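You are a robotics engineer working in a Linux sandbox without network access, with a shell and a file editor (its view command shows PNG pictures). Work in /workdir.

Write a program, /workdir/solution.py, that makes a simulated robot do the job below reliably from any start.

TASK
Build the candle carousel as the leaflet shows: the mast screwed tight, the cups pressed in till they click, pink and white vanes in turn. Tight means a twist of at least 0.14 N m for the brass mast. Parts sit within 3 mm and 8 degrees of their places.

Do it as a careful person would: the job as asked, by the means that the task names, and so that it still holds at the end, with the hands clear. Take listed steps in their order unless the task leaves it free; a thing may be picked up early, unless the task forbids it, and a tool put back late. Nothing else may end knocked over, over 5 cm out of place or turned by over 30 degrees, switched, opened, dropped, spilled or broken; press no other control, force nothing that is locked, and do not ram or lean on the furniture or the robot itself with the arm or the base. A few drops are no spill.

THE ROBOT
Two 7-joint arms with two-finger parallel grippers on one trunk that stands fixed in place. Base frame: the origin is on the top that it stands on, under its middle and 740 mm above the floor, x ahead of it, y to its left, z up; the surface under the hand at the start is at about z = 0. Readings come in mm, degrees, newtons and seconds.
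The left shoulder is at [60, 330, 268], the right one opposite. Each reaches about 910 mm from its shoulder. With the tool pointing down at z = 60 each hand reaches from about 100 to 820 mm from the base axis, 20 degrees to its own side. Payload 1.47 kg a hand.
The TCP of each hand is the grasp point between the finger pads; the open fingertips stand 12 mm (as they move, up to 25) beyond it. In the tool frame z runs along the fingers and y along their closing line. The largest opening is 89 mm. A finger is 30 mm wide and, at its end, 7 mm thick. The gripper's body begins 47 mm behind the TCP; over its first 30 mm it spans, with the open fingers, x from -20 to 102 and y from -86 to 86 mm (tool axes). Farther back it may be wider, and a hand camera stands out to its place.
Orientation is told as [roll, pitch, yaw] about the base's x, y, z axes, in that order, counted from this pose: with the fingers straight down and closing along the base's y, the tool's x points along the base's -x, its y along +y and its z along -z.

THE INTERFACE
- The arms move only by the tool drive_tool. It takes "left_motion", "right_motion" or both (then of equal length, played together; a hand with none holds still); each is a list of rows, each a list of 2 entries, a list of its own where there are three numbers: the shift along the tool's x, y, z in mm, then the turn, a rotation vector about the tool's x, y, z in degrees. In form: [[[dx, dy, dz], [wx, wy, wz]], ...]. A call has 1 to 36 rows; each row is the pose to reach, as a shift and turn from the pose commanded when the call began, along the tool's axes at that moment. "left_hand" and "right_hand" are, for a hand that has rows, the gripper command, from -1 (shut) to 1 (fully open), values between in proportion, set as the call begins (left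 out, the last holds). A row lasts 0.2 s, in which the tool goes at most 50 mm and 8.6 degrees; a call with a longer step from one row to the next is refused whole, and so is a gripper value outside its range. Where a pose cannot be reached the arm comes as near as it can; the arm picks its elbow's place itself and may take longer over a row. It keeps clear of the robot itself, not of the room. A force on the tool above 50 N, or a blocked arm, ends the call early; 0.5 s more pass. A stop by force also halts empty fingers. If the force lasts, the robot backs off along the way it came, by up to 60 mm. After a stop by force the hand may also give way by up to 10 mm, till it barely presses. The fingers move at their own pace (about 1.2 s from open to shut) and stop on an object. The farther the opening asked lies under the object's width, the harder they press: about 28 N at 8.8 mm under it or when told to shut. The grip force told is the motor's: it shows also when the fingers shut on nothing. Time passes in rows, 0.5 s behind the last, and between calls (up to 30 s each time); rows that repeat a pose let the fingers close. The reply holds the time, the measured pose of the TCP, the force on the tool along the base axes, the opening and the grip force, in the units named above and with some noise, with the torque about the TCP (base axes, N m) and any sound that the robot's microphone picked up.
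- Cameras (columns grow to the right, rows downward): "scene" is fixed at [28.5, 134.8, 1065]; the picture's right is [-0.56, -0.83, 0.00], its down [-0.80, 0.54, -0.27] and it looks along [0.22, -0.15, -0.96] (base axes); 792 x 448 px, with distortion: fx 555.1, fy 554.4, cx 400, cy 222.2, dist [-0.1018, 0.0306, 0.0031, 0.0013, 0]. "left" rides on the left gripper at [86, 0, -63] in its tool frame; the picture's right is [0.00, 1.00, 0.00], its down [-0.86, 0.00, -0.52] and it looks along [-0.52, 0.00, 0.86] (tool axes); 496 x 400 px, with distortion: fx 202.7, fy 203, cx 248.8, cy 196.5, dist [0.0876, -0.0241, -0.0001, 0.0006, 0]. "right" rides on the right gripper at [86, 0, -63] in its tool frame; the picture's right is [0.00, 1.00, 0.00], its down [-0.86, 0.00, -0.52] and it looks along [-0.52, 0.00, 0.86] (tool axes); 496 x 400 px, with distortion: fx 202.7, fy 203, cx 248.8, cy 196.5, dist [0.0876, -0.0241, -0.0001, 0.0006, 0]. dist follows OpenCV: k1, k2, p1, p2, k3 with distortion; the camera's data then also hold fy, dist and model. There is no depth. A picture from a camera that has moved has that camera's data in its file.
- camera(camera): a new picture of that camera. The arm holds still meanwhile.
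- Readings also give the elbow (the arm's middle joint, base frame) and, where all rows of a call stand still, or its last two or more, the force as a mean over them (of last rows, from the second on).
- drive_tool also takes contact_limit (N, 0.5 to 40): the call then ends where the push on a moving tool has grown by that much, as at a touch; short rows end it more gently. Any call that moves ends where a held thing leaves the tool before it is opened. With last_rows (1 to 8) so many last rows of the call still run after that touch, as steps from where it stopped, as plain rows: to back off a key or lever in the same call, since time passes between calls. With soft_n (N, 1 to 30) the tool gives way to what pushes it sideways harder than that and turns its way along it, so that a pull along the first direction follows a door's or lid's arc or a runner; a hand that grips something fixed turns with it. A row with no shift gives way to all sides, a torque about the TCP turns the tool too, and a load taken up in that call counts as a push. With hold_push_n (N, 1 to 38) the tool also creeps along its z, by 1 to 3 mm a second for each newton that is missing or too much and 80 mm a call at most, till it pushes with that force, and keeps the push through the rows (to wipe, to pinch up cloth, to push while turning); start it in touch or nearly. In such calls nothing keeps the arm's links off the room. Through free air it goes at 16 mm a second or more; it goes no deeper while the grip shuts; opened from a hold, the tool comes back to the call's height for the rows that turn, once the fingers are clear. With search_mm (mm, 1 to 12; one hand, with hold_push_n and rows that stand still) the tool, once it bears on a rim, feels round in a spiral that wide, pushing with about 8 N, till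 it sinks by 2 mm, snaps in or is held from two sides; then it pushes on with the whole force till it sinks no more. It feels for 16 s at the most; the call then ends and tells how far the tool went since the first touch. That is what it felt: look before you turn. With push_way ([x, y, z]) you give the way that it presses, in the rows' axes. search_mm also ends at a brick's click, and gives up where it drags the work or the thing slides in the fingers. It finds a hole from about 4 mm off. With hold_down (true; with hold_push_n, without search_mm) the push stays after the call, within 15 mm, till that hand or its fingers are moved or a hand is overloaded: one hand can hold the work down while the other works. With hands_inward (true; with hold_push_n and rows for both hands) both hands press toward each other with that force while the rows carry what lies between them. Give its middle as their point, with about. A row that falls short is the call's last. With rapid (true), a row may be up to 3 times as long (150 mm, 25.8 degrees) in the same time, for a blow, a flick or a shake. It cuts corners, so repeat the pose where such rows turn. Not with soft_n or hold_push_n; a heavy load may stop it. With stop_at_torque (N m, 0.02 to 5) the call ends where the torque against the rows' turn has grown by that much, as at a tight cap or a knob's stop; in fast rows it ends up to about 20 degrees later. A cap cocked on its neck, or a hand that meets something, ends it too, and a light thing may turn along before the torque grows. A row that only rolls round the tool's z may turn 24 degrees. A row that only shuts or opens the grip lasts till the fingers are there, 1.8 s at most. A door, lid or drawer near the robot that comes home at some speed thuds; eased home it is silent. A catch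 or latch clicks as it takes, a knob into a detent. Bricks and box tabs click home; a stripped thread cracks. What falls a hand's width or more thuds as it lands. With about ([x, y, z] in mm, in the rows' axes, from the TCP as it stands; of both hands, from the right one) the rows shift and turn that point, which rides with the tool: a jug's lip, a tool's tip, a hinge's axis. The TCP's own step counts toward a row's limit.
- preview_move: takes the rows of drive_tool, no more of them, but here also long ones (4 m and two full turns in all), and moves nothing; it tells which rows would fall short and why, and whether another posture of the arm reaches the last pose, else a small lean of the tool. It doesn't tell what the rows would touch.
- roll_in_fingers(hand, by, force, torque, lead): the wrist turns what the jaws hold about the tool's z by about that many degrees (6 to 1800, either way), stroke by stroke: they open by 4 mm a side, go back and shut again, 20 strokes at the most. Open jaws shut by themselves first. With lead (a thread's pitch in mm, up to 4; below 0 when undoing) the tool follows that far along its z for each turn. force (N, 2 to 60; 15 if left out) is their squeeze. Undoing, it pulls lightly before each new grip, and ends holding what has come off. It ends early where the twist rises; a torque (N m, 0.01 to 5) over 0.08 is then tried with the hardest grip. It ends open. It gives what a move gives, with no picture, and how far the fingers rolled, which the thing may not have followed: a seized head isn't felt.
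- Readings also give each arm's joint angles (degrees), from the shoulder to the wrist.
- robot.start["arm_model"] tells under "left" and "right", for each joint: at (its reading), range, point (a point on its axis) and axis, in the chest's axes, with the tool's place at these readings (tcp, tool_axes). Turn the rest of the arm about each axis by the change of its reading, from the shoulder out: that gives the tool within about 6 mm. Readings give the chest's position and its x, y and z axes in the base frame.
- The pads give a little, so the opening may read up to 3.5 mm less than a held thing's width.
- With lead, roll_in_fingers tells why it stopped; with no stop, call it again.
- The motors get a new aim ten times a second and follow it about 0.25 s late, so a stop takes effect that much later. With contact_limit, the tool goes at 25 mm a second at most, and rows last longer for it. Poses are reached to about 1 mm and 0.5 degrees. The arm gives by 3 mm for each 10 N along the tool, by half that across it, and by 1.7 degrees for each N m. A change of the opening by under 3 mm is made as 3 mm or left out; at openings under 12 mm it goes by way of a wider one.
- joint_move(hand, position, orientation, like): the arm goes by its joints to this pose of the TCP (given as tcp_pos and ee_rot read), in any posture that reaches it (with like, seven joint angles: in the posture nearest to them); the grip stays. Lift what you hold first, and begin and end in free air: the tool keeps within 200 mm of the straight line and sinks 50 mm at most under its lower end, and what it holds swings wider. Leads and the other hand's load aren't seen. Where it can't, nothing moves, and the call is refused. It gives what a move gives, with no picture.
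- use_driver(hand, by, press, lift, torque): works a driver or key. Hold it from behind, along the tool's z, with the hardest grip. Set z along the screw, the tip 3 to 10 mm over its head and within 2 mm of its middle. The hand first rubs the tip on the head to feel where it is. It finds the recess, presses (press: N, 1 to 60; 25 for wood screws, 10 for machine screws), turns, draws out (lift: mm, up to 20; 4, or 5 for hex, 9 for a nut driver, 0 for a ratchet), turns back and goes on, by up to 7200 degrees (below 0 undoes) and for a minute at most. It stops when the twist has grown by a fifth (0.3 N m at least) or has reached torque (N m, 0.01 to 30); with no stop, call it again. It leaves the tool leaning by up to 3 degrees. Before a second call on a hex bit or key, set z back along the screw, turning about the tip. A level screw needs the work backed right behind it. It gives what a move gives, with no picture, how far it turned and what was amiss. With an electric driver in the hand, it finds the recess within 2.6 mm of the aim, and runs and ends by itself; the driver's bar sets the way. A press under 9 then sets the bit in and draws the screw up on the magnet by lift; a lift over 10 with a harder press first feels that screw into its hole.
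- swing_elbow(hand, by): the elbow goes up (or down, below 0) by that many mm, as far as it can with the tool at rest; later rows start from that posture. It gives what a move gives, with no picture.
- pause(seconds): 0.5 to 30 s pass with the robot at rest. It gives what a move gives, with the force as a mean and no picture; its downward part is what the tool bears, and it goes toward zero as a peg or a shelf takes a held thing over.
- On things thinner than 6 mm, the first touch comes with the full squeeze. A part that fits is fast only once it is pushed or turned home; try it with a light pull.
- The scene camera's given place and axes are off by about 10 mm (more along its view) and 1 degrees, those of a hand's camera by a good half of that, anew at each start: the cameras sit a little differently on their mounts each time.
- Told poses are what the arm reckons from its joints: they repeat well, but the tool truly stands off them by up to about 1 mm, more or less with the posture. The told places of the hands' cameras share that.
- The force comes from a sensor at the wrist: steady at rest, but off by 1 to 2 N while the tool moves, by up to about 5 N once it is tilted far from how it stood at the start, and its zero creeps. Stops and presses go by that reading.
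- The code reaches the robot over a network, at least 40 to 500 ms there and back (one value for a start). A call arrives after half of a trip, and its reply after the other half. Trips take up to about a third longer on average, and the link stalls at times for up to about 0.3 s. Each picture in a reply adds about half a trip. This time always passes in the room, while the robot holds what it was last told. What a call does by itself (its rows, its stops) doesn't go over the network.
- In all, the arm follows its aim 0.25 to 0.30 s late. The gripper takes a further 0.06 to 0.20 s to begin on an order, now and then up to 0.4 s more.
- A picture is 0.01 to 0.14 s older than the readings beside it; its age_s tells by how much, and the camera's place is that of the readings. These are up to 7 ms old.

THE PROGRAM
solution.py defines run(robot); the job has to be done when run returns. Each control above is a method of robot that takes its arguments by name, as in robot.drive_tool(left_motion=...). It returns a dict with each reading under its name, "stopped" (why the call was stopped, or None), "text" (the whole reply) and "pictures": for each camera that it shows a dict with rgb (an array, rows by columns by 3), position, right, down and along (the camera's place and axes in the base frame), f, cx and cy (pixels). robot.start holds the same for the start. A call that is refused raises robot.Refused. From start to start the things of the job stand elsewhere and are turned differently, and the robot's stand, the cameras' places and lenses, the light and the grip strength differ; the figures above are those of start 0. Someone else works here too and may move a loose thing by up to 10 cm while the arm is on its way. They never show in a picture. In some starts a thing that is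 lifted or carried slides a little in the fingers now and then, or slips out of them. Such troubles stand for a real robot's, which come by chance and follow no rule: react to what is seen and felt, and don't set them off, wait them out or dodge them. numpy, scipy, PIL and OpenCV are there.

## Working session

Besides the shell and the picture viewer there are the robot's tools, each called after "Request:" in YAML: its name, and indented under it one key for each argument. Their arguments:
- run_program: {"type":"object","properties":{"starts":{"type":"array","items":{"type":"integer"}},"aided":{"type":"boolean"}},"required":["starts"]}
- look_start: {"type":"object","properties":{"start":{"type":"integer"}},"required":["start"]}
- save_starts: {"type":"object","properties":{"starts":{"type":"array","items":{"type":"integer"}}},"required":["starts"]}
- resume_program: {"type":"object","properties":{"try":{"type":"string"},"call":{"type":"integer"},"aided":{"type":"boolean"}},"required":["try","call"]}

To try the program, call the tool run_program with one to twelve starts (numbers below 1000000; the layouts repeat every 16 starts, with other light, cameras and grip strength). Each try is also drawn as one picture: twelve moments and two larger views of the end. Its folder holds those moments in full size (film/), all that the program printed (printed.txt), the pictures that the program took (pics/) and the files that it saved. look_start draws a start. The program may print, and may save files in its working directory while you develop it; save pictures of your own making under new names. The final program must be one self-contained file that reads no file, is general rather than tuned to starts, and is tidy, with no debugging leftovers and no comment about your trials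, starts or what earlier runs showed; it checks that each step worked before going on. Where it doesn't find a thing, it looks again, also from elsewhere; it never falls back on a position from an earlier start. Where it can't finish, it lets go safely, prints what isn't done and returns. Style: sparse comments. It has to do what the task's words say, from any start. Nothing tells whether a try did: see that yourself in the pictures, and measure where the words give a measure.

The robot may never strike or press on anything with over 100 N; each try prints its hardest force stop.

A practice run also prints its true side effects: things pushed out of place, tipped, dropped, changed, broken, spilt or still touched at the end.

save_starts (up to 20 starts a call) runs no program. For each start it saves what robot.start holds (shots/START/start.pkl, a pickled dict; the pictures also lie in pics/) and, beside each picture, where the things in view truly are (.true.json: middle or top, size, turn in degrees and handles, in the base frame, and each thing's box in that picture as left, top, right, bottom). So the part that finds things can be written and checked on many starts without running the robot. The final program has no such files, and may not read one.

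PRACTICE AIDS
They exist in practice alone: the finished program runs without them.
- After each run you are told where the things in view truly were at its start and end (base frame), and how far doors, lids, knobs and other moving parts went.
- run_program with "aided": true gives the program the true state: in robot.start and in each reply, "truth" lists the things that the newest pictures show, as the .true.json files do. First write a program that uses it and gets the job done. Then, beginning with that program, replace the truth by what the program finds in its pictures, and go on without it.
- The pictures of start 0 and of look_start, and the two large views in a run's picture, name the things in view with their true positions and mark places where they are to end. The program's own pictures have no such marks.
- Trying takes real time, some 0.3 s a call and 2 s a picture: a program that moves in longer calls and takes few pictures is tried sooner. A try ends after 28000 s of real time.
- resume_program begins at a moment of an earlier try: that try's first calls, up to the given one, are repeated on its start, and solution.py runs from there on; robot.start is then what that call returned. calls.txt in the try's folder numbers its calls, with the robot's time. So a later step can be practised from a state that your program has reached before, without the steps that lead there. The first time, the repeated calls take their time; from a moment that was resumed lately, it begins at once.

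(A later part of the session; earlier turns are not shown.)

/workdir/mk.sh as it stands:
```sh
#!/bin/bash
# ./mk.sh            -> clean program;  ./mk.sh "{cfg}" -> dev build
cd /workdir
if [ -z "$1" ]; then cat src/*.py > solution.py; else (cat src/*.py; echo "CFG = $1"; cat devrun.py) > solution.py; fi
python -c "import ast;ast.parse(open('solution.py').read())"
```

```bash
cd /workdir; cat src/60_plan.py; cat tr.sh sk.sh
```

```text
# ---------------------------------------------------------------- grasps

class Grasp:
    """A tool pose in a thing's frame; with a final one the thing can be put in its place."""

    def __init__(self, point, closing, approach, width, cost, final=False, aside=0.0, family=None):
        R = frame(approach, closing)
        self.T = pose(point - R @ [aside, 0, finger_tip(width)], R)
        self.width, self.cost, self.final, self.family = width, cost, final, family or self
        self.opening = max(width + 11, 14)

    def narrowed(self):
        """The same grasp with the fingers less wide open, for tight places."""
        twin = copy.copy(self)
        twin.opening, twin.cost = max(self.width + 6, 13), self.cost + 5
        return twin


# Width, height at which the fingertips cross the axis, lean from the axis, and how far off their middle they cross it.
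ROUND_GRIPS = {
    "mast": [(8, 98, 0, 0), (24, 6, 48, -2), (24, 10, 40, 6)],
    "deck": [(57.4, 5.5, 41, 10), (57.4, 5.5, 50, 11), (57.4, 9, 180, 0)],
    "cup": [(19.4, 14.3, 0, 0), (19.4, 17, 25, 8), (19.4, 18.5, 48, 9), (19.4, 20, 25, -4), (19.4, 21, 36, -9),
            (9.4, 8, 180, 0), (9.4, 4.5, 130, -8)],
    "candle": [(13, 43, 0, 0), (13, 43, 25, 0), (13, 35, 48, -7.5), (13, 28, 132, 7.5)],
    "hub": [(16, 46, 0, 0), (16, 48, 25, 7), (16, 20, 180, 0), (16, 18, 155, -7)],
}


def round_grasps(kind):
    found = []
    for rank, (width, height, lean, aside) in enumerate(ROUND_GRIPS[kind]):
        for side in (1, -1):
            family = None
            for yaw in range(0, 360, 15 if lean < 90 else 30):
                R = rot(EZ, yaw) @ rot(EY, lean)
                cost = 4 * bool(rank) + (lean > 0 and side > 0)
                found.append(Grasp(height * EZ, side * R[:, 1], -R[:, 2], width, cost, lean < 90, -side * aside, family))
                family = found[-1].family
    return found


def lattice(*spans):
    return np.array(list(itertools.product(*(np.arange(a + 0.5, b) if b > a else [a] for a, b in spans))))


def face_grasps(normal, width, face, reaches, cost):
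    """Grasps on two faces of a vane that leave the top of its block to the other hand."""
    keep_out = np.concatenate([SHAPES[VANES[0]].points, box((-16, 16), (-18, 18), (14, 70)).surface(5)])
    found = []
    for way, reach in itertools.product(range(0, 360, 18), reaches):
        R = frame(rot(normal, way) @ np.cross(normal, EX if normal[0] == 0 else EY), normal)
        across, depth, fitting = face @ R[:, 0], face @ R[:, 2], []
        for middle in np.arange(across.min() - 11, across.max() + 11, 1.5):
            under = np.abs(across - middle) < 15
            tips = depth[under].min() + reach - 0.5
            area = (under & (depth < tips)).sum()
            point = R @ [middle, face[0] @ normal, tips]
            grasp = Grasp(point, normal, R[:, 2], width, 0)
            pts = apply(inv(grasp.T), keep_out)
            if area > 28 and all(fingers(gap)[0].distance(pts, 2).min() > 1.2 for gap in (grasp.opening, width + 3)):
                fitting.append((point, area))
        for k in {0, len(fitting) // 2, len(fitting) - 1} if fitting else ():
            point, area = fitting[k]
            found += [Grasp(point, s * normal, R[:, 2], width, cost + 100 / area, family=found[0].family if found else None) for s in (1, -1)]
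    return found


@functools.lru_cache(maxsize=None)
def vane_grasps():
    found = []
    for side, (lean, tips) in itertools.product((1, -1), ((0, 13), (0, 15.5), (-18, 13.5), (18, 14), (0, 17.5), (-30, 15), (30, 16))):
        R = rot(EY, lean)
        cost = abs(lean) / 9 + 2.5 * (side < 0) + max(tips - 15, 0) * 2
        found.append(Grasp(tips * EZ, side * EY, -R[:, 2], 12, cost, True, -side * (1.5 + 0.12 * max(lean, 0))))
    blade = apply(BLADE, lattice((22, 66), (-16, 16), (0, 0)))
    blade = blade[SHAPES[VANES[0]].distance(blade) < -0.5]
    return (found + face_grasps(EX, 12, lattice((0, 0), (-6, 6), (0, 11)), (6, 8, 10), 0)
            + face_grasps(EY, 12, lattice((-6, 6), (0, 0), (0, 11)), (7, 10), 0)
            + face_grasps(EY, 3.6, lattice((-4, 4), (0, 0), (-PEG_LENGTH, 0)), (7, 11), 1.5)
            + face_grasps(BLADE[:3, 2], 2, blade, (9, 16), 1.5))


@functools.lru_cache(maxsize=None)
def grasps(kind):
    return sorted(vane_grasps() if kind in VANES else round_grasps(kind), key=lambda g: g.cost)


# How far a part goes in past the rim, how much of that may be left when it first meets its seat, its play, the push that
# slides it over a chamfer, the push that seats it, and how far the fingers open to leave it.
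Fitting = collections.namedtuple("Fitting", "entry left play coax push release")
FITTINGS = {"mast": Fitting(11, 7.4, 1.0, 6, 0, 8), "deck": Fitting(130, 10, 2.0, 5, 3, 10), "cup": Fitting(9.1, 5.4, 0.9, 10, 26, 9),
            "candle": Fitting(13.5, 6.7, 1.3, 6, 6, 9), "hub": Fitting(24, 10, 2.0, 5, 3, 12),
            **dict.fromkeys(VANES, Fitting(13.5, 6.5, 1.8, 4, 2, 4.5))}


class Plan:
    """Ways to get one thing from where it lies into one of these poses."""

    def __init__(self, arms, thing, goals):
        self.arms, self.thing, self.goals = arms, thing, goals
        self.grasps = grasps(thing.kind)
        self.best_put = functools.lru_cache(maxsize=None)(lambda arm, g: self.put(arm, g.T, g.width))
        self.suits = functools.lru_cache(maxsize=None)(self.hands_fit)

    def picks(self, arm, among):
        solids, others, choices = arm.scenery(), arm.scenery([self.thing]), []
        for grasp in among:
            T = self.thing.T @ grasp.T
            tilt = angle_between(T[:3, 2], -EZ)
            if tilt < 66 and arm.least_slack(others, [shifted(T, h * EZ) for h in (0, 20, 45, 70)], grasp.width) > -1:
                for way in (grasp, grasp.narrowed()):
                    slack = arm.least_slack(solids, [backed(T, d) for d in (0, 14, 32, 60)], way.opening)
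                    if slack > -1:
                        choices.append(Choice(way.cost + (tilt / 30) ** 2 + max(5 - slack, 0) * 0.6 + 6 * (slack < 0), T, way))
                    if slack > 0:
                        break
        return list(itertools.islice(arm.reachable(choices, lambda T: shifted(backed(T, 60), 80 * EZ), others), 40))

    def put(self, arm, grip, width, need=-0.5):
        """The best way to put the thing in its place when it is held so."""
        fitting, choices = FITTINGS[self.thing.kind], []
        solids = arm.scenery([self.thing])
        waiting = [t for t in arm.room.loose(*VANES) if t is not self.thing and self.thing.kind in VANES]
        for goal in self.goals:
            T = goal @ grip
            way = [T, backed(T, 20), backed(T, 50)] + [shifted(T, h * EZ) for h in np.arange(20, fitting.entry + 45, 25)]
            slack = arm.least_slack(solids, way, width + fitting.release)
            if slack > need:
                shade = sum(4 * ramp(norm((apply(goal, 45 * EX) - t.centre)[:2]), 130, 50) for t in waiting)
                choices.append(Choice(max(6 - slack, 0) * 0.4 + shade, T, goal=goal))
        return next(arm.reachable(choices, lambda T: shifted(T, (fitting.entry + 60) * EZ), solids), None)

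    def hands_fit(self, giver, first, second):
        """Whether the other hand can come in for the second grasp, and the giver leave the first."""
        taker = giver.partner
        for out, back in ((0, 0), (0, 25), (25, 0), (0, 60), (60, 0), (0, 110), (110, 0)):
            solids = giver.hand_solids(backed(first.T, out), first.opening if out else first.width)
            pts, need = taker.cloud(round(second.width if out else second.opening))
            if (clearance(solids, apply(backed(second.T, back), pts), 12) < 1.6 * need + 1).any():
                return False
        return True

    def onward(self, arm, grasp, passes=2):
        """The cost of going on from this grasp, and the other hand's grasp if the thing has to be passed."""
        put = grasp.final and self.best_put(arm, grasp.family)
        if put:
            return put.cost, None
        for final in (True, False)[:passes]:
            usable = arm.partner if final else arm
            if any(self.best_put(usable, g.family) for g in self.grasps if g.final):
                for second in self.grasps:
                    if second.final == final and (not final or self.best_put(usable, second.family)) and self.suits(arm, grasp, second):
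                        cost = self.onward(arm.partner, second, 1 - final)[0]
                        if cost < math.inf:
                            return cost + 6 + second.cost, second
        return math.inf, None

    def best_pick(self, shun=()):
        best = Choice(math.inf, None)
        for among in ([g for g in self.grasps if g.cost < 4], [g for g in self.grasps if g.cost >= 4]):
            picks = [c for arm in self.arms for c in self.picks(arm, among)] if best.cost > 9 else []
            for pick in sorted(picks, key=lambda c: c.cost):
                cost = pick.cost + 5 * shun.count((pick.arm, pick.grasp.family))
                exits = (pick.arm.can_leave(T, pick.posture) for T in (backed(pick.tool, 60), shifted(pick.tool, 70 * EZ)))
                if cost + 6 * (not pick.grasp.final) < best.cost - 1 and all(exits):
                    best = min(best, pick._replace(cost=cost + min(self.onward(pick.arm, pick.grasp)[0], 30)), key=lambda c: c.cost)
        return best if best.arm else None

    def slides(self, spot):
        """Shifts that take the thing along the table, the one that leaves most room around that spot first."""
        room, others = self.arms[0].room, self.arms[0].obstacles([self.thing], [arm.column for arm in self.arms])
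        pts = apply(self.thing.T, self.thing.shape.points) + 2 * EZ
        funnel = spot + np.concatenate([ring(r, z) for r, z in ((14, -5), (28, -5), (40, 15), (60, 70), (100, 110), (35, 190), (75, 190))])
        least = min(room.clearance(others, pts, 5).min(), 1) - 1.5
        shifts = [size * heading(a) for size in (30, 55) for a in range(0, 360, 20)]
        shifts = [d for d in shifts if all(room.clearance(others, pts + s * d, 5).min() > least for s in np.arange(1, 9) / 8)]
        return sorted(shifts, key=lambda d: ramp(room.clearance(others, funnel + d, 5), 4, 0).sum())

    def best_slide(self):
        """Where the shut fingertips touch down, behind the thing or else on it; the goal is their stroke."""
        thing, hand = self.thing, self.arms[0]
        body = apply(thing.T, thing.shape.pieces[0].vertices if thing.kind in VANES else thing.shape.points)
        spot = np.append(body.mean(0)[:2], body[:, 2].max())
        edges = [(0, x) for x in (0, -10, 10)] + [(s * pitch, s * 15) for pitch in (20, 40) for s in (1, -1)]
        poses = [pose(spot, tool_down(yaw, pitch)) @ pose([-x, 0, -finger_tip(0)]) for pitch, x in edges for yaw in range(0, 360, 24)]
        shifts = self.slides(spot)[:12]
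        for behind, shift in itertools.product((True, False), shifts):
            leads = [-back * unit(shift) + (level - spot[2]) * EZ for level in (0, TRAY_TOP) if level < spot[2] - 5
                     for back in (19, 26, 34, 44, 56, 78)] if behind else [0 * EZ]
            strokes = []
            for T in poses:
                free = (d for d in leads if hand.least_slack([thing], [backed(shifted(T, d + 3 * EZ), k) for k in (0, 15)], 0) > behind)
                strokes += [(shifted(T, d), shift - d * [0.6, 0.6, 0]) for d in itertools.islice(free, 1)]
            choice = self.best_stroke(strokes)
            if choice:
                return choice
        return None

    def best_stroke(self, strokes):
        choices = []
        for arm in self.arms:
            others, found = arm.scenery([self.thing]), []
            for T, stroke in strokes:
                way = [shifted(T, s * stroke + 2.5 * EZ) for s in np.linspace(0, 1, 6)]
                slack = arm.least_slack(others, way + [backed(way[k], d) for k in (0, -1) for d in (25, 60)], 0)
                if slack > 0:
                    found.append(Choice((angle_between(T[:3, 2], -EZ) / 25) ** 2 + norm(stroke) / 15 - 2 * min(slack, 1.4), T, goal=stroke))
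            choices += itertools.islice(arm.reachable(found, lambda T: backed(T, 80), others), 6)
        choices.sort(key=lambda c: c.cost)
        return next((c for c in choices if c.arm.can_leave(backed(c.tool, 60), c.posture)), None)

    def meeting(self, giver, second):
        """Where both hands can meet in the air: the giver's choice, and the taker's at a distance."""
        taker, ways = giver.partner, (giver.grip[:3, 2], second.T[:3, 2])
        between = frame(ways[0] - ways[1], ways[0] + ways[1] + 0.01 * giver.grip[:3, 0])
        poses = [pose(place, frame(heading(yaw - 90 * giver.side), -EZ) @ rot(EZ, roll) @ between.T)
                 for place in ([430, 0, 400], [370, 70, 440], [370, -70, 440]) for yaw in (0, -30, 30) for roll in (0, -35, 35, -70, 70)]
        found = []
        for arm, grip in ((giver, giver.grip), (taker, second.T)):
            solids = arm.obstacles([self.thing], [])
            choices = [Choice(0, T @ grip, goal=k) for k, T in enumerate(poses)]
            found.append({c.goal: c for c in reversed(list(arm.reachable(choices, lambda T: backed(T, 110), solids)))})
        for k in sorted(found[0].keys() & found[1].keys(), key=lambda k: found[0][k].cost + found[1][k].cost):
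            give, take = found[0][k], found[1][k]
            around = giver.obstacles([self.thing], taker.solids(take.tool, second.opening, take.posture))
            if giver.slack(around, give.tool, giver.gap, give.posture) > 0 and taker.slack(taker.obstacles([self.thing], []), take.tool, OPEN) > 10:
                return give, take
        raise Trouble("the hands find no place to meet")
#!/bin/bash
# ./tr.sh RUN s|a|e from to [width] : s = summary, e = events only, a = all calls (between call numbers)
f=$(ls -d runs/$1*| head -1)/trace.txt
awk -v a=${3:-0} -v b=${4:-99999} '/^# /{n=$2} n>=a&&n<=b{ if ($0 ~ /^# /) print; else print n": "$0}' $f | 
case $2 in
 s) grep -v "^#" | grep -v "best_pick\|>> recover\|found";;
 e) grep "TROUBLE\|>> take\|>> pass\|>> lay\|>> survey\|False\|Trace\|Error\|found" | sed -E 's/@\[[^]]*\]//; s/ q\[.*//; s/grasp\(//; s/ z\[.*\]\)//';;
 a) grep -v " cam \|best_pick" | sed -E 's/ drive / /; s/\((left|right) hand\)//; s/TOUCH.*/TOUCH/';;
esac | sed -E 's/  +/ /g; s/\[ /[/g; s/ \]/]/g' | cut -c1-${5:-150}
#!/bin/bash
# one line per insertion: kind, camera side, tries
for d in $(ls -d runs/$1*); do echo -n "${d#runs/}: "; grep "sink\|>> put" $d/trace.txt | grep -E "$2|>> put" | sed -E 's/[][]/ /g' | awk -v v=$3 '/>> put/{n=0;next} {o=($2=="pink"||$2=="white"); if(n++==0) printf " |%s%s(%d,%d)",substr($2,1,3),"",$(12+o),$(13+o); if(v) printf " %.1f,%.1f,%.0f%s",$(7+o),$(8+o),$(9+o),($(10+o)=="IN"?"*":""); else printf "%s",($(10+o)=="IN"?"*":".")}'; echo; done
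```

```bash
cd /workdir; ./mk.sh "{}"; rm -rf src_042; cp -r src src_042
```

```text
(no output)
```

Request:
run_program:
  starts: [8,9,10,11]
  aided: true

```text
start 8: the program ran to its end; ended at 2311 s after 1380 calls; force stops 0; side effects: none; picture: runs/042_start8/film.png
truly, at the start (base frame, mm): carousel base middle [380.0, 212.0, 17.0], turned -105.0 degrees; toadstool deck middle [421.0, 502.0, 28.0], turned -89.0 degrees; red chime candle middle [318.0, 521.0, 39.0], turned -89.0 degrees; red chime candle middle [319.0, 481.0, 39.0], turned -89.0 degrees; red chime candle middle [320.0, 441.0, 39.0], turned -89.0 degrees; red chime candle middle [321.0, 401.0, 39.0], turned -89.0 degrees; rotor hub middle [168.0, -57.0, 34.0], turned -48.0 degrees; pink vane middle [522.0, -120.0, 12.0], turned -55.0 degrees; white vane middle [397.0, -13.0, 24.0], turned -98.0 degrees; pink vane middle [317.0, 127.0, 12.0], turned 13.0 degrees; white vane middle [212.0, 51.0, 17.0], turned -62.0 degrees; pink vane middle [319.0, -93.0, 24.0], turned 123.0 degrees; white vane middle [596.0, -8.0, 8.0], turned -34.0 degrees; brass mast middle [429.0, 414.0, 92.0], turned -89.0 degrees; brass candle cup middle [192.0, 279.0, 13.0], turned -85.0 degrees; brass candle cup middle [177.0, 462.0, 13.0], turned -155.0 degrees
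truly, at the end (base frame, mm): carousel base middle [378.0, 214.0, 17.0], turned -142.0 degrees; toadstool deck middle [378.0, 214.0, 68.0], turned -175.0 degrees; red chime candle middle [320.0, 221.0, 62.0], turned -43.0 degrees; red chime candle middle [384.0, 272.0, 62.0], turned -161.0 degrees; red chime candle middle [371.0, 156.0, 62.0], turned 21.0 degrees; red chime candle middle [435.0, 207.0, 62.0], turned 151.0 degrees; rotor hub middle [377.0, 214.0, 192.0], turned 15.0 degrees; pink vane middle [362.0, 156.0, 204.0], turned -105.0 degrees; white vane middle [420.0, 172.0, 205.0], turned -45.0 degrees; pink vane middle [334.0, 257.0, 202.0], turned 135.0 degrees; white vane middle [319.0, 199.0, 203.0], turned -165.0 degrees; pink vane middle [436.0, 230.0, 204.0], turned 15.0 degrees; white vane middle [393.0, 273.0, 202.0], turned 75.0 degrees; brass mast middle [378.0, 214.0, 102.0], turned -131.0 degrees; brass candle cup middle [435.0, 207.0, 26.0], turned -58.0 degrees; brass candle cup middle [320.0, 221.0, 26.0], turned 148.0 degrees
Setback: the fingers did not close on the cup.
Setback: the cup does not go in.
Setback: the cup does not go in.
Setback: the left arm fell short.
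Setback: the left arm fell short.
The carousel is built.
calls 1380 pics 236 cpu 259 left 0

start 9: the program ran to its end; ended at 1842 s after 1002 calls; force stops 0; side effects: none; picture: runs/042_start9/film.png
truly, at the start (base frame, mm): carousel base middle [359.0, 253.0, 17.0], turned -84.0 degrees; toadstool deck middle [176.0, 459.0, 16.0], turned 48.0 degrees; red chime candle middle [351.0, 566.0, 39.0], turned -92.0 degrees; red chime candle middle [350.0, 526.0, 39.0], turned -92.0 degrees; red chime candle middle [349.0, 486.0, 39.0], turned -92.0 degrees; red chime candle middle [348.0, 446.0, 39.0], turned -92.0 degrees; rotor hub middle [127.0, 37.0, 46.0], turned 60.0 degrees; pink vane middle [583.0, -83.0, 8.0], turned -63.0 degrees; white vane middle [282.0, -115.0, 12.0], turned 156.0 degrees; pink vane middle [178.0, -90.0, 24.0], turned 160.0 degrees; white vane middle [191.0, 228.0, 12.0], turned -111.0 degrees; pink vane middle [277.0, -42.0, 24.0], turned 179.0 degrees; white vane middle [433.0, -110.0, 12.0], turned -111.0 degrees; brass mast middle [456.0, 453.0, 92.0], turned -92.0 degrees; brass candle cup middle [203.0, 368.0, 13.0], turned -64.0 degrees; brass candle cup middle [174.0, 619.0, 13.0], turned -93.0 degrees
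truly, at the end (base frame, mm): carousel base middle [345.0, 270.0, 17.0], turned 178.0 degrees; toadstool deck middle [345.0, 270.0, 68.0], turned -78.0 degrees; red chime candle middle [305.0, 313.0, 62.0], turned -63.0 degrees; red chime candle middle [303.0, 230.0, 62.0], turned -82.0 degrees; red chime candle middle [387.0, 310.0, 62.0], turned 101.0 degrees; red chime candle middle [385.0, 228.0, 62.0], turned -33.0 degrees; rotor hub middle [346.0, 271.0, 192.0], turned 76.0 degrees; pink vane middle [331.0, 212.0, 205.0], turned -105.0 degrees; white vane middle [361.0, 330.0, 201.0], turned 76.0 degrees; pink vane middle [404.0, 287.0, 202.0], turned 16.0 degrees; white vane middle [389.0, 228.0, 204.0], turned -44.0 degrees; pink vane middle [302.0, 313.0, 203.0], turned 136.0 degrees; white vane middle [288.0, 255.0, 204.0], turned -164.0 degrees; brass mast middle [345.0, 270.0, 102.0], turned -137.0 degrees; brass candle cup middle [388.0, 310.0, 26.0], turned -61.0 degrees; brass candle cup middle [306.0, 312.0, 26.0], turned -93.0 degrees
Setback: the carousel is not where it was.
The carousel is built.
calls 1002 pics 186 cpu 243 left 0

start 10: the program ran to its end; ended at 2068 s after 1067 calls; force stops 0; side effects: none; picture: runs/042_start10/film.png
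truly, at the start (base frame, mm): carousel base middle [354.0, 135.0, 17.0], turned -91.0 degrees; toadstool deck middle [448.0, 402.0, 28.0], turned -88.0 degrees; red chime candle middle [346.0, 420.0, 39.0], turned -88.0 degrees; red chime candle middle [347.0, 380.0, 39.0], turned -88.0 degrees; red chime candle middle [349.0, 340.0, 39.0], turned -88.0 degrees; red chime candle middle [350.0, 300.0, 39.0], turned -88.0 degrees; rotor hub middle [177.0, -45.0, 34.0], turned -172.0 degrees; pink vane middle [481.0, 146.0, 8.0], turned -122.0 degrees; white vane middle [467.0, -43.0, 24.0], turned 172.0 degrees; pink vane middle [510.0, -151.0, 17.0], turned 174.0 degrees; white vane middle [353.0, -56.0, 24.0], turned 76.0 degrees; pink vane middle [477.0, 59.0, 8.0], turned -136.0 degrees; white vane middle [351.0, -195.0, 16.0], turned -168.0 degrees; brass mast middle [458.0, 314.0, 92.0], turned -88.0 degrees; brass candle cup middle [345.0, 522.0, 13.0], turned -34.0 degrees; brass candle cup middle [146.0, 469.0, 13.0], turned -163.0 degrees
truly, at the end (base frame, mm): carousel base middle [350.0, 136.0, 17.0], turned -102.0 degrees; toadstool deck middle [350.0, 136.0, 68.0], turned -133.0 degrees; red chime candle middle [301.0, 105.0, 62.0], turned -150.0 degrees; red chime candle middle [381.0, 87.0, 62.0], turned -50.0 degrees; red chime candle middle [399.0, 167.0, 62.0], turned 91.0 degrees; red chime candle middle [318.0, 185.0, 62.0], turned -162.0 degrees; rotor hub middle [350.0, 137.0, 192.0], turned -28.0 degrees; pink vane middle [297.0, 166.0, 203.0], turned 152.0 degrees; white vane middle [404.0, 109.0, 203.0], turned -28.0 degrees; pink vane middle [353.0, 77.0, 205.0], turned -88.0 degrees; white vane middle [299.0, 106.0, 205.0],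 turned -148.0 degrees; pink vane middle [402.0, 169.0, 201.0], turned 32.0 degrees; white vane middle [349.0, 198.0, 201.0], turned 91.0 degrees; brass mast middle [350.0, 136.0, 102.0], turned 129.0 degrees; brass candle cup middle [301.0, 105.0, 26.0], turned -114.0 degrees; brass candle cup middle [319.0, 185.0, 26.0], turned -163.0 degrees
Setback: the carousel is not where it was.
The carousel is built.
calls 1067 pics 188 cpu 203 left 0

start 11: the program ran to its end; ended at 2873 s after 1481 calls; force stops 0; side effects: none; picture: runs/042_start11/film.png
truly, at the start (base frame, mm): carousel base middle [331.0, -81.0, 17.0], turned -94.0 degrees; toadstool deck middle [453.0, 181.0, 28.0], turned -86.0 degrees; red chime candle middle [350.0, 197.0, 39.0], turned -86.0 degrees; red chime candle middle [352.0, 157.0, 39.0], turned -86.0 degrees; red chime candle middle [355.0, 117.0, 39.0], turned -86.0 degrees; red chime candle middle [357.0, 77.0, 39.0], turned -86.0 degrees; rotor hub middle [292.0, -313.0, 46.0], turned 74.0 degrees; pink vane middle [514.0, -350.0, 17.0], turned -177.0 degrees; white vane middle [485.0, -135.0, 8.0], turned 17.0 degrees; pink vane middle [424.0, -337.0, 31.0], turned -90.0 degrees; white vane middle [496.0, -240.0, 15.0], turned 167.0 degrees; pink vane middle [302.0, -410.0, 16.0], turned -98.0 degrees; white vane middle [208.0, -292.0, 8.0], turned 60.0 degrees; brass mast middle [464.0, 94.0, 92.0], turned -86.0 degrees; brass candle cup middle [203.0, 168.0, 13.0], turned 102.0 degrees; brass candle cup middle [204.0, 74.0, 13.0], turned 79.0 degrees
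truly, at the end (base frame, mm): carousel base middle [330.0, -80.0, 17.0], turned -99.0 degrees; toadstool deck middle [330.0, -80.0, 68.0], turned -156.0 degrees; red chime candle middle [377.0, -46.0, 62.0], turned -14.0 degrees; red chime candle middle [283.0, -114.0, 62.0], turned -14.0 degrees; red chime candle middle [365.0, -126.0, 62.0], turned 110.0 degrees; red chime candle middle [296.0, -33.0, 62.0], turned -101.0 degrees; rotor hub middle [331.0, -80.0, 192.0], turned 143.0 degrees; pink vane middle [324.0, -141.0, 202.0], turned -97.0 degrees; white vane middle [275.0, -104.0, 204.0], turned -157.0 degrees; pink vane middle [387.0, -57.0, 202.0], turned 23.0 degrees; white vane middle [379.0, -117.0, 201.0], turned -37.0 degrees; pink vane middle [283.0, -44.0, 205.0], turned 143.0 degrees; white vane middle [338.0, -21.0, 204.0], turned 83.0 degrees; brass mast middle [330.0, -80.0, 102.0], turned -128.0 degrees; brass candle cup middle [377.0, -46.0, 26.0], turned -39.0 degrees; brass candle cup middle [365.0, -127.0, 26.0], turned -80.0 degrees
Setback: the cup has been moved.
Setback: no pink vane is found where it can be taken.
Setback: no pink vane is found where it can be taken.
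Setback: no pink vane is found where it can be taken.
Setback: no pink vane is found where it can be taken.
The carousel is built.
calls 1481 pics 288 cpu 419 left 0
```

```bash
cd /workdir; for s in 8 9 10 11; do echo "--- $s"; ./tr.sh 042_start$s e | grep -v ">> take\|>> pass" | cut -c1-150; done; ./sk.sh 042 "."
```

```text
--- 8
2: >> survey
43: found base:0.88 vane:0.77 cand:0.89 hub:0.85 mast:0.82 deck:0.59 cup:0.76 cup:0.72 cup:0.70 cup:0.68 cand:0.71 cand:0.70 cand:0.68 cand:0.65 pink:
209: !! TROUBLE in take the fingers did not close on the cup
211: >> survey
259: found base:0.84 mast:0.81 deck:0.61 cup:0.80 vane:0.74 cand:0.88 hub:0.89 cup:0.75 cup:0.69 cup:0.69 cand:0.73 cand:0.69 cand:0.68 cand:0.67 pink
396: !! TROUBLE in put the cup does not go in
508: !! TROUBLE in put the cup does not go in
509: >> lay_down left
515: >> survey
554: found base:0.86 mast:0.81 deck:0.61 cup:0.80 vane:0.82 cand:0.86 hub:0.87 cup:0.71 cup:0.70 cup:0.70 cand:0.75 cand:0.71 cand:0.70 cand:0.69 pink
1155: !! TROUBLE in take the left arm fell short
1158: !! TROUBLE in step the left arm fell short
1371: track hub t2 y74 q0.78 False TRUE [1.2 1.5 0.3] t2 y15
--- 9
2: >> survey
43: found base:0.89 vane:0.67 cand:0.88 hub:0.84 mast:0.85 deck:0.65 cup:0.77 cup:0.66 cup:0.62 cup:0.61 cand:0.69 cand:0.67 cand:0.64 cand:0.64 pink:
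426: track cup t0 y17 q0.69 False TRUE [-11.5 13.2 -0.] t0 y-61
434: !! TROUBLE in put the carousel is not where it was
--- 10
2: >> survey
55: found base:0.85 vane:0.82 cand:0.87 hub:0.88 mast:0.78 cup:0.72 cup:0.66 cup:0.63 cup:0.62 cand:0.68 cand:0.67 cand:0.65 cand:0.64 pink:0.86 pink:
1021: track hub t2 y-149 q0.90 False TRUE [-1. -0.7 0.3] t2 y-30
1030: track hub t2 y-149 q0.90 False TRUE [0.8 -2.4 0.3] t2 y-30
1030: !! TROUBLE in put the carousel is not where it was
--- 11
2: >> survey
46: found base:0.85 vane:0.77 cand:0.82 hub:0.87 mast:0.78 deck:0.58 cup:0.75 cup:0.70 cup:0.68 cup:0.62 cand:0.70 cand:0.70 cand:0.69 cand:0.66 pink:
170: !! TROUBLE in take the cup has been moved
170: >> survey
215: found base:0.87 mast:0.80 deck:0.61 vane:0.73 cand:0.85 hub:0.90 cup:0.73 cup:0.71 cup:0.68 cup:0.64 cand:0.69 cand:0.65 cand:0.60 cand:0.60 pink
1047: !! TROUBLE in step no pink vane is found where it can be taken
1047: >> survey
1092: found base:0.80 mast:0.80 deck:0.61 hub:0.95 cup:0.59 cup:0.63 cup:0.71 cup:0.70 cand:0.63 cand:0.60 cand:0.68 cand:0.58 pink:0.87 pink:0.88 pin
1146: !! TROUBLE in step no pink vane is found where it can be taken
1146: >> survey
1188: found base:0.76 mast:0.80 deck:0.61 hub:1.06 cup:0.59 cup:0.63 cup:0.71 cup:0.70 cand:0.63 cand:0.60 cand:0.68 cand:0.58 pink:0.87 pink:0.88 pin
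1236: !! TROUBLE in step no pink vane is found where it can be taken
1236: >> survey
1281: in_place white vane [1.6 4.5 1.8] [11.6 -0.7 -1.2] False
1281: in_place white vane [1.6 4.5 1.8] [11.6 -0.7 -1.2] False
1281: found base:0.84 mast:0.80 deck:0.61 hub:0.89 cup:0.59 cup:0.63 cup:0.71 cup:0.70 cand:0.63 cand:0.60 cand:0.68 cand:0.58 pink:0.87 pink:0.88 pin
1331: !! TROUBLE in step no pink vane is found where it can be taken
1331: >> survey
1376: found base:0.79 mast:0.80 deck:0.61 hub:0.95 cup:0.59 cup:0.63 cup:0.71 cup:0.70 cand:0.63 cand:0.60 cand:0.68 cand:0.58 pink:0.87 pink:0.88 pin
042_start10:  |mas(0,1)* |dec(1,0)* |cup(-1,-1).* |cup(1,1)* |cup(0,1)* |cup(0,1)* |can(1,1)* |can(1,1)........* |can(0,1)* |can(0,1)..* |hub(0,1)* |pin(-1,0)* |whi(-1,0)* |pin(-1,0)* |whi(-1,0)* |pin(-1,0)* |whi(-1,0)*
042_start11:  |mas(0,1)* |dec(1,0)* |cup(0,0).......* |cup(0,-1)* |cup(1,0)* |cup(1,0)* |can(1,-1)* |can(1,-1)* |can(1,-1)* |can(0,1)* |hub(-1,0)* |whi(-1,0)* |pin(-1,0)* |whi(-1,0)* |pin(-1,0)* |pin(-1,0)* |whi(-1,0)*
042_start8:  |mas(1,0)* |dec(1,0)* |cup(0,1)* |cup(1,1)............ |cup(1,1)............ |cup(0,1)* |cup(1,0)* |cup(0,-1)* |can(1,-1)* |can(1,-1)* |can(1,-1).....* |can(1,0)* |hub(0,-1)* |pin(-1,0)* |whi(-1,0)* |pin(-1,0).* |whi(-1,0).* |pin(-1,0)* |whi(-1,0)*
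042_start9:  |mas(0,-1)* |dec(0,1)* |cup(-1,0).* |cup(1,0)* |cup(0,1)* |cup(0,1)* |can(1,1)* |can(1,1)* |can(1,1)* |can(1,-1)* |hub(0,-1)* |whi(-1,0)* |pin(-1,0)* |whi(-1,0)* |pin(-1,0)* |whi(-1,0).* |pin(-1,0)*
```

View /workdir/runs/042_start11/film.png

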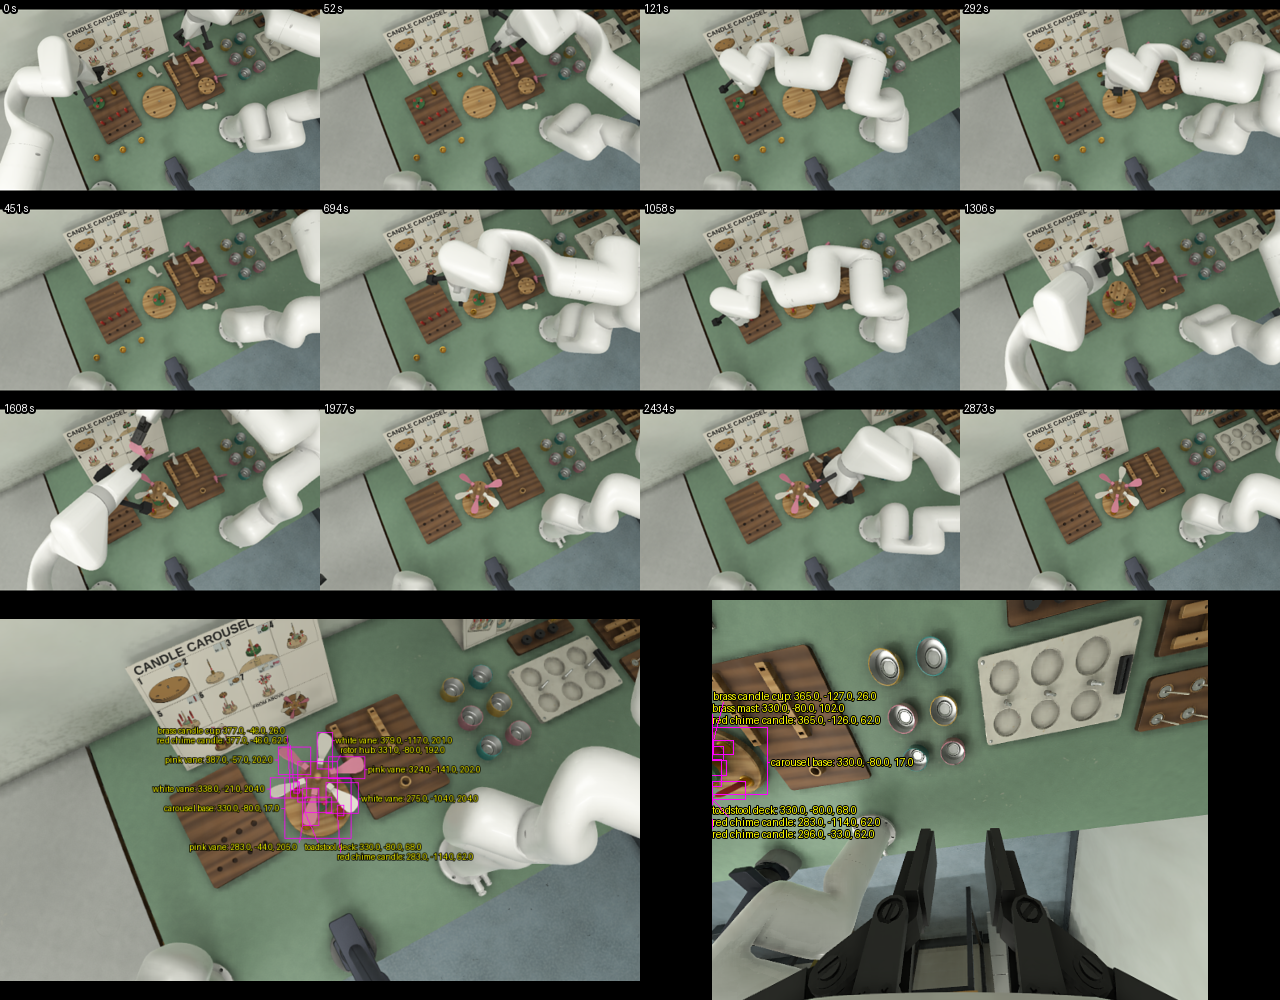

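```bash
cd /workdir; ./tr.sh 042_start8 s 195 520 170 | grep -v "in_place" | head -120
```

```text
201: track cup@[191.6 279.2 13.2] t0 y-2 q0.76 True TRUE [0.4 -0.2 -0.2] t0 y-85
201: >> take cup@[191.6 279.2 13.2] t0 y-2 q0.76 choice(8.3 left grasp(w19.4 z[-0.4 0.1 -0.9] y[-0.3 -1. 0.]) tilt25 q[19 -18 0 170 1 53 1]) 
204: track cup@[191.7 279.3 13.2] t0 y-2 q0.78 True TRUE [0.3 -0.3 -0.2] t0 y-85
209: !! TROUBLE in take the fingers did not close on the cup
211: ==== step at call 211 mount a cup cpu 60
211: >> survey
259: track base@[377.1 214.4 17.5] t0 y82 q0.84 True TRUE [0.9 -0.4 -0.5] t0 y-143
266: track cup@[158.3 213.5 12.] t46 y-4 q0.70 True TRUE [0.7 -0.5 -0.] t46 y-78
266: >> take cup@[158.3 213.5 12.] t46 y-4 q0.70 choice(8.8 left grasp(w19.4 z[-0.3 -0.3 -0.9] y[0.7 -0.7 0.]) tilt23 q[69 -20 -1 173 -16 48 132]) 
274: track cup@[158.2 213.7 11.9] t48 y-5 q0.67 True TRUE [0.8 -0.7 0.1] t46 y-78
282: grip [-1.1 0.8 2.4] [0. 0. -0.] chg 2.7/0.0 q0.60 TRUE [-0.2 -0.1 -2.5] t47 y-76
282: >> put left choice(1.5 left tilt25 q[-2 2 0 148 32 46 40])
287: grip [-1.3 1. 2.] [0. 0. -0.] chg 0.4/0.0 q0.54 TRUE [0.5 -2.1 -1.4] t1 y-67
287: track base@[376.5 214.4 17.5] t0 y82 q0.73 True TRUE [1.5 -0.4 -0.5] t0 y-143
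289: grip [-1.3 0.9 2.] [0. 0. -0.] chg 0.1/0.0 q0.43 TRUE [0. -2.6 -0.8] t1 y-67
289: track base@[376.6 214.1 17.5] t0 y82 q0.69 True TRUE [1.4 -0.1 -0.5] t0 y-143
296: sink cup aim [0. 0.] at [1.2 1. 9.] miss cam [1. 1.]
298: grip [-0.9 0.8 2.8] [0. 0. -0.] chg 0.9/0.0 q0.43 TRUE [0. -2.4 -1.4] t5 y-67
298: track base@[376.7 213.2 17.5] t0 y82 q0.67 True TRUE [1.3 0.8 -0.5] t0 y-143
305: sink cup aim [-0.2 0.] at [0. -0.2 10.1] miss cam [1. 1.]
307: grip [-0.9 0.4 2.9] [0. 0. -0.] chg 0.5/0.0 q0.39 TRUE [-0.7 -2.3 -1.] t6 y-68
307: track base@[376.8 213. 17.5] t0 y83 q0.66 True TRUE [1.2 1. -0.5] t0 y-143
314: sink cup aim [-0.5 0.8] at [-0.9 0.5 10.] miss cam [1. 1.]
316: grip [-0.7 0.8 3.2] [-0. 0. 0.] chg 0.6/0.0 q0.39 TRUE [-0.7 -2.7 -1.3] t6 y-67
316: track base@[376.3 212.8 17.5] t0 y83 q0.67 True TRUE [1.7 1.2 -0.5] t0 y-143
323: sink cup aim [0.8 -0.7] at [1.6 -0.7 10.3] miss cam [1. 1.]
325: grip [-0.7 0.8 3.2] [-0. 0. 0.] chg 0.0/0.0 q0.38 TRUE [-0.1 -2.8 -1.1] t6 y-67
325: track base@[376.5 212.9 17.5] t0 y82 q0.68 True TRUE [1.5 1.1 -0.5] t0 y-143
332: sink cup aim [-0.2 -1.2] at [0.4 -0.8 10.5] miss cam [1. 1.]
334: grip [-1. 0.5 2.5] [-0. 0. 0.] chg 0.7/0.0 q0.37 TRUE [-0.9 -3.3 -0.8] t6 y-67
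334: track base@[376.5 213.7 17.5] t0 y83 q0.64 True TRUE [1.5 0.3 -0.5] t0 y-143
341: sink cup aim [0. 1.3] at [-0. 0.6 9.5] miss cam [1. 1.]
343: grip [-1.1 0.4 2.4] [-0. 0. 0.] chg 0.2/0.0 q0.30 TRUE [-0.4 -3.1 -0.4] t6 y-67
343: track base@[376.8 213.1 17.5] t0 y82 q0.68 True TRUE [1.2 0.9 -0.5] t0 y-143
350: sink cup aim [-1. -1.] at [-0.7 -0.9 9.6] miss cam [1. 1.]
352: grip [-1.1 0.6 2.3] [0. 0. -0.] chg 0.3/0.0 q0.32 TRUE [-0.9 -2.1 -0.8] t6 y-67
352: track base@[376.5 213.3 17.5] t0 y82 q0.63 True TRUE [1.5 0.7 -0.5] t0 y-143
359: sink cup aim [-0.2 1.8] at [-0.2 2.2 9.1] miss cam [1. 1.]
361: grip [-1.2 0.5 2.3] [0. 0. -0.] chg 0.1/0.0 q0.32 TRUE [-0.4 -2.3 -0.4] t6 y-67
361: track base@[376.7 213. 17.5] t0 y82 q0.68 True TRUE [1.3 1. -0.5] t0 y-143
368: sink cup aim [-1.7 -0.2] at [-1.9 -0.4 9.4] miss cam [1. 1.]
370: grip [-1. 0.7 2.5] [0. 0. -0.] chg 0.4/0.0 q0.30 TRUE [-0.6 -2.3 -0.3] t6 y-67
370: track base@[376.5 213.4 17.5] t0 y82 q0.65 True TRUE [1.5 0.6 -0.5] t0 y-143
377: sink cup aim [0.3 -2.] at [0.9 -1.8 9.6] miss cam [1. 1.]
379: grip [-1.2 0.7 2.2] [0. 0. -0.] chg 0.3/0.0 q0.30 TRUE [-0.4 -2.4 -0.5] t6 y-68
379: track base@[376.6 213.8 17.5] t0 y82 q0.64 True TRUE [1.4 0.2 -0.5] t0 y-143
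386: sink cup aim [-1.5 1.3] at [-1.3 0.9 9.6] miss cam [1. 1.]
388: grip [-1. 0.5 2.5] [0. 0. -0.] chg 0.4/0.0 q0.35 TRUE [-0.6 -2.5 -0.8] t6 y-68
388: track base@[376.7 213.2 17.5] t0 y82 q0.68 True TRUE [1.3 0.8 -0.5] t0 y-143
395: sink cup aim [-0.7 -2.] at [-1. -2.5 9.7] miss cam [1. 1.]
396: !! TROUBLE in put the cup does not go in
397: ==== step at call 397 mount a cup cpu 93
397: >> put left choice(1.6 left tilt25 q[-2 2 0 148 32 46 40])
399: grip [-0.9 0.4 2.7] [-0. 0. 0.] chg 0.2/0.0 q0.42 TRUE [-0.2 -2.4 -0.5] t6 y-67
399: track base@[376.7 213.7 17.5] t0 y82 q0.73 True TRUE [1.3 0.3 -0.5] t0 y-143
401: grip [-1. 0.3 2.5] [0. 0. -0.] chg 0.2/0.0 q0.34 TRUE [-0.4 -2.2 -0.1] t6 y-67
401: track base@[376.8 213.6 17.5] t0 y82 q0.71 True TRUE [1.2 0.4 -0.5] t0 y-143
408: sink cup aim [0. 0.] at [0.1 0.3 9.5] miss cam [1. 1.]
410: grip [-0.9 0.5 2.9] [-0. 0. 0.] chg 0.4/0.0 q0.38 TRUE [-0.8 -2.8 -0.7] t6 y-67
410: track base@[376.6 213.2 17.5] t0 y82 q0.67 True TRUE [1.4 0.8 -0.5] t0 y-143
417: sink cup aim [-0.2 -0.7] at [-0.2 -1. 9.8] miss cam [1. 1.]
419: grip [-0.8 0.6 3.1] [-0. 0. 0.] chg 0.3/0.0 q0.39 TRUE [-0.1 -3. -1.6] t6 y-67
419: track base@[376.6 213.3 17.5] t0 y82 q0.65 True TRUE [1.4 0.7 -0.5] t0 y-143
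426: sink cup aim [-1. 0.3] at [-1.2 0.7 10.2] miss cam [1. 1.]
428: grip [-0.9 0.6 2.9] [-0. 0. 0.] chg 0.2/0.0 q0.42 TRUE [-0.9 -2.4 -1.2] t6 y-68
428: track base@[376.9 213.1 17.5] t0 y82 q0.68 True TRUE [1.1 0.9 -0.5] t0 y-143
435: sink cup aim [1. -0.2] at [1.1 -0. 9.8] miss cam [1. 1.]
437: grip [-0.9 0.4 2.8] [-0. 0. 0.] chg 0.2/0.0 q0.34 TRUE [-0.5 -1.9 -0.3] t5 y-67
437: track base@[376.7 213.3 17.5] t0 y82 q0.66 True TRUE [1.3 0.7 -0.5] t0 y-143
444: sink cup aim [0.3 1.3] at [0.5 1.4 9.7] miss cam [1. 1.]
446: grip [-0.9 0.5 2.8] [-0. 0. 0.] chg 0.1/0.0 q0.32 TRUE [-0.9 -2.3 -0.5] t6 y-67
446: track base@[376.7 212.8 17.5] t0 y82 q0.68 True TRUE [1.3 1.2 -0.5] t0 y-143
453: sink cup aim [-1.2 -0.5] at [-1.1 -0.3 9.8] miss cam [1. 1.]
455: grip [-0.9 0.3 2.8] [-0. 0. 0.] chg 0.1/0.0 q0.37 TRUE [-0.4 -2.2 -0.8] t6 y-67
455: track base@[377. 213.6 17.5] t0 y82 q0.63 True TRUE [1. 0.4 -0.5] t0 y-143
462: sink cup aim [1. -1.2] at [2.2 -1.8 9.9] miss cam [1. 1.]
464: grip [-1. 0.6 2.7] [-0. 0. 0.] chg 0.3/0.0 q0.33 TRUE [-0.8 -2.4 -0.5] t6 y-68
464: track base@[376.5 213.4 17.5] t0 y82 q0.67 True TRUE [1.5 0.6 -0.5] t0 y-143
471: sink cup aim [0.8 -1.2] at [0.9 -1.4 9.5] miss cam [1. 1.]
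473: grip [-0.9 0.4 2.8] [-0. 0. 0.] chg 0.2/0.0 q0.34 TRUE [-0.8 -3.2 -0.4] t6 y-68
473: track base@[376.6 213.2 17.5] t0 y82 q0.64 True TRUE [1.4 0.8 -0.5] t0 y-143
480: sink cup aim [-1.2 -1.5] at [-1.5 -1. 9.8] miss cam [1. 1.]
482: grip [-0.8 0.4 3.] [-0. 0. 0.] chg 0.2/0.0 q0.34 TRUE [-0.3 -3. -0.6] t5 y-67
482: track base@[376.9 213.4 17.5] t0 y82 q0.64 True TRUE [2.1 0.6 -0.5] t0 y-143
489: sink cup aim [-0.7 1.8] at [-1.1 1.8 10.1] miss cam [1. 1.]
491: grip [-0.6 0.7 3.4] [-0. 0. 0.] chg 0.6/0.0 q0.45 TRUE [-0.4 -3. -1.1] t6 y-68
491: track base@[376.7 213.2 17.5] t0 y82 q0.66 True TRUE [2.3 0.8 -0.5] t0 y-143
498: sink cup aim [1.8 1.] at [1.8 0.8 10.] miss cam [1. 1.]
500: grip [-0.7 0.5 3.3] [-0. 0. 0.] chg 0.2/0.0 q0.36 TRUE [-0.8 -2.4 -1.] t6 y-68
500: track base@[376.7 213. 17.5] t0 y82 q0.67 True TRUE [2.3 1. -0.5] t0 y-143
507: sink cup aim [-0.5 -2.] at [0.4 -1.3 10.2] miss cam [1. 1.]
508: !! TROUBLE in put the cup does not go in
509: >> lay_down left
515: ==== step at call 515 mount a cup cpu 97
515: >> survey
```

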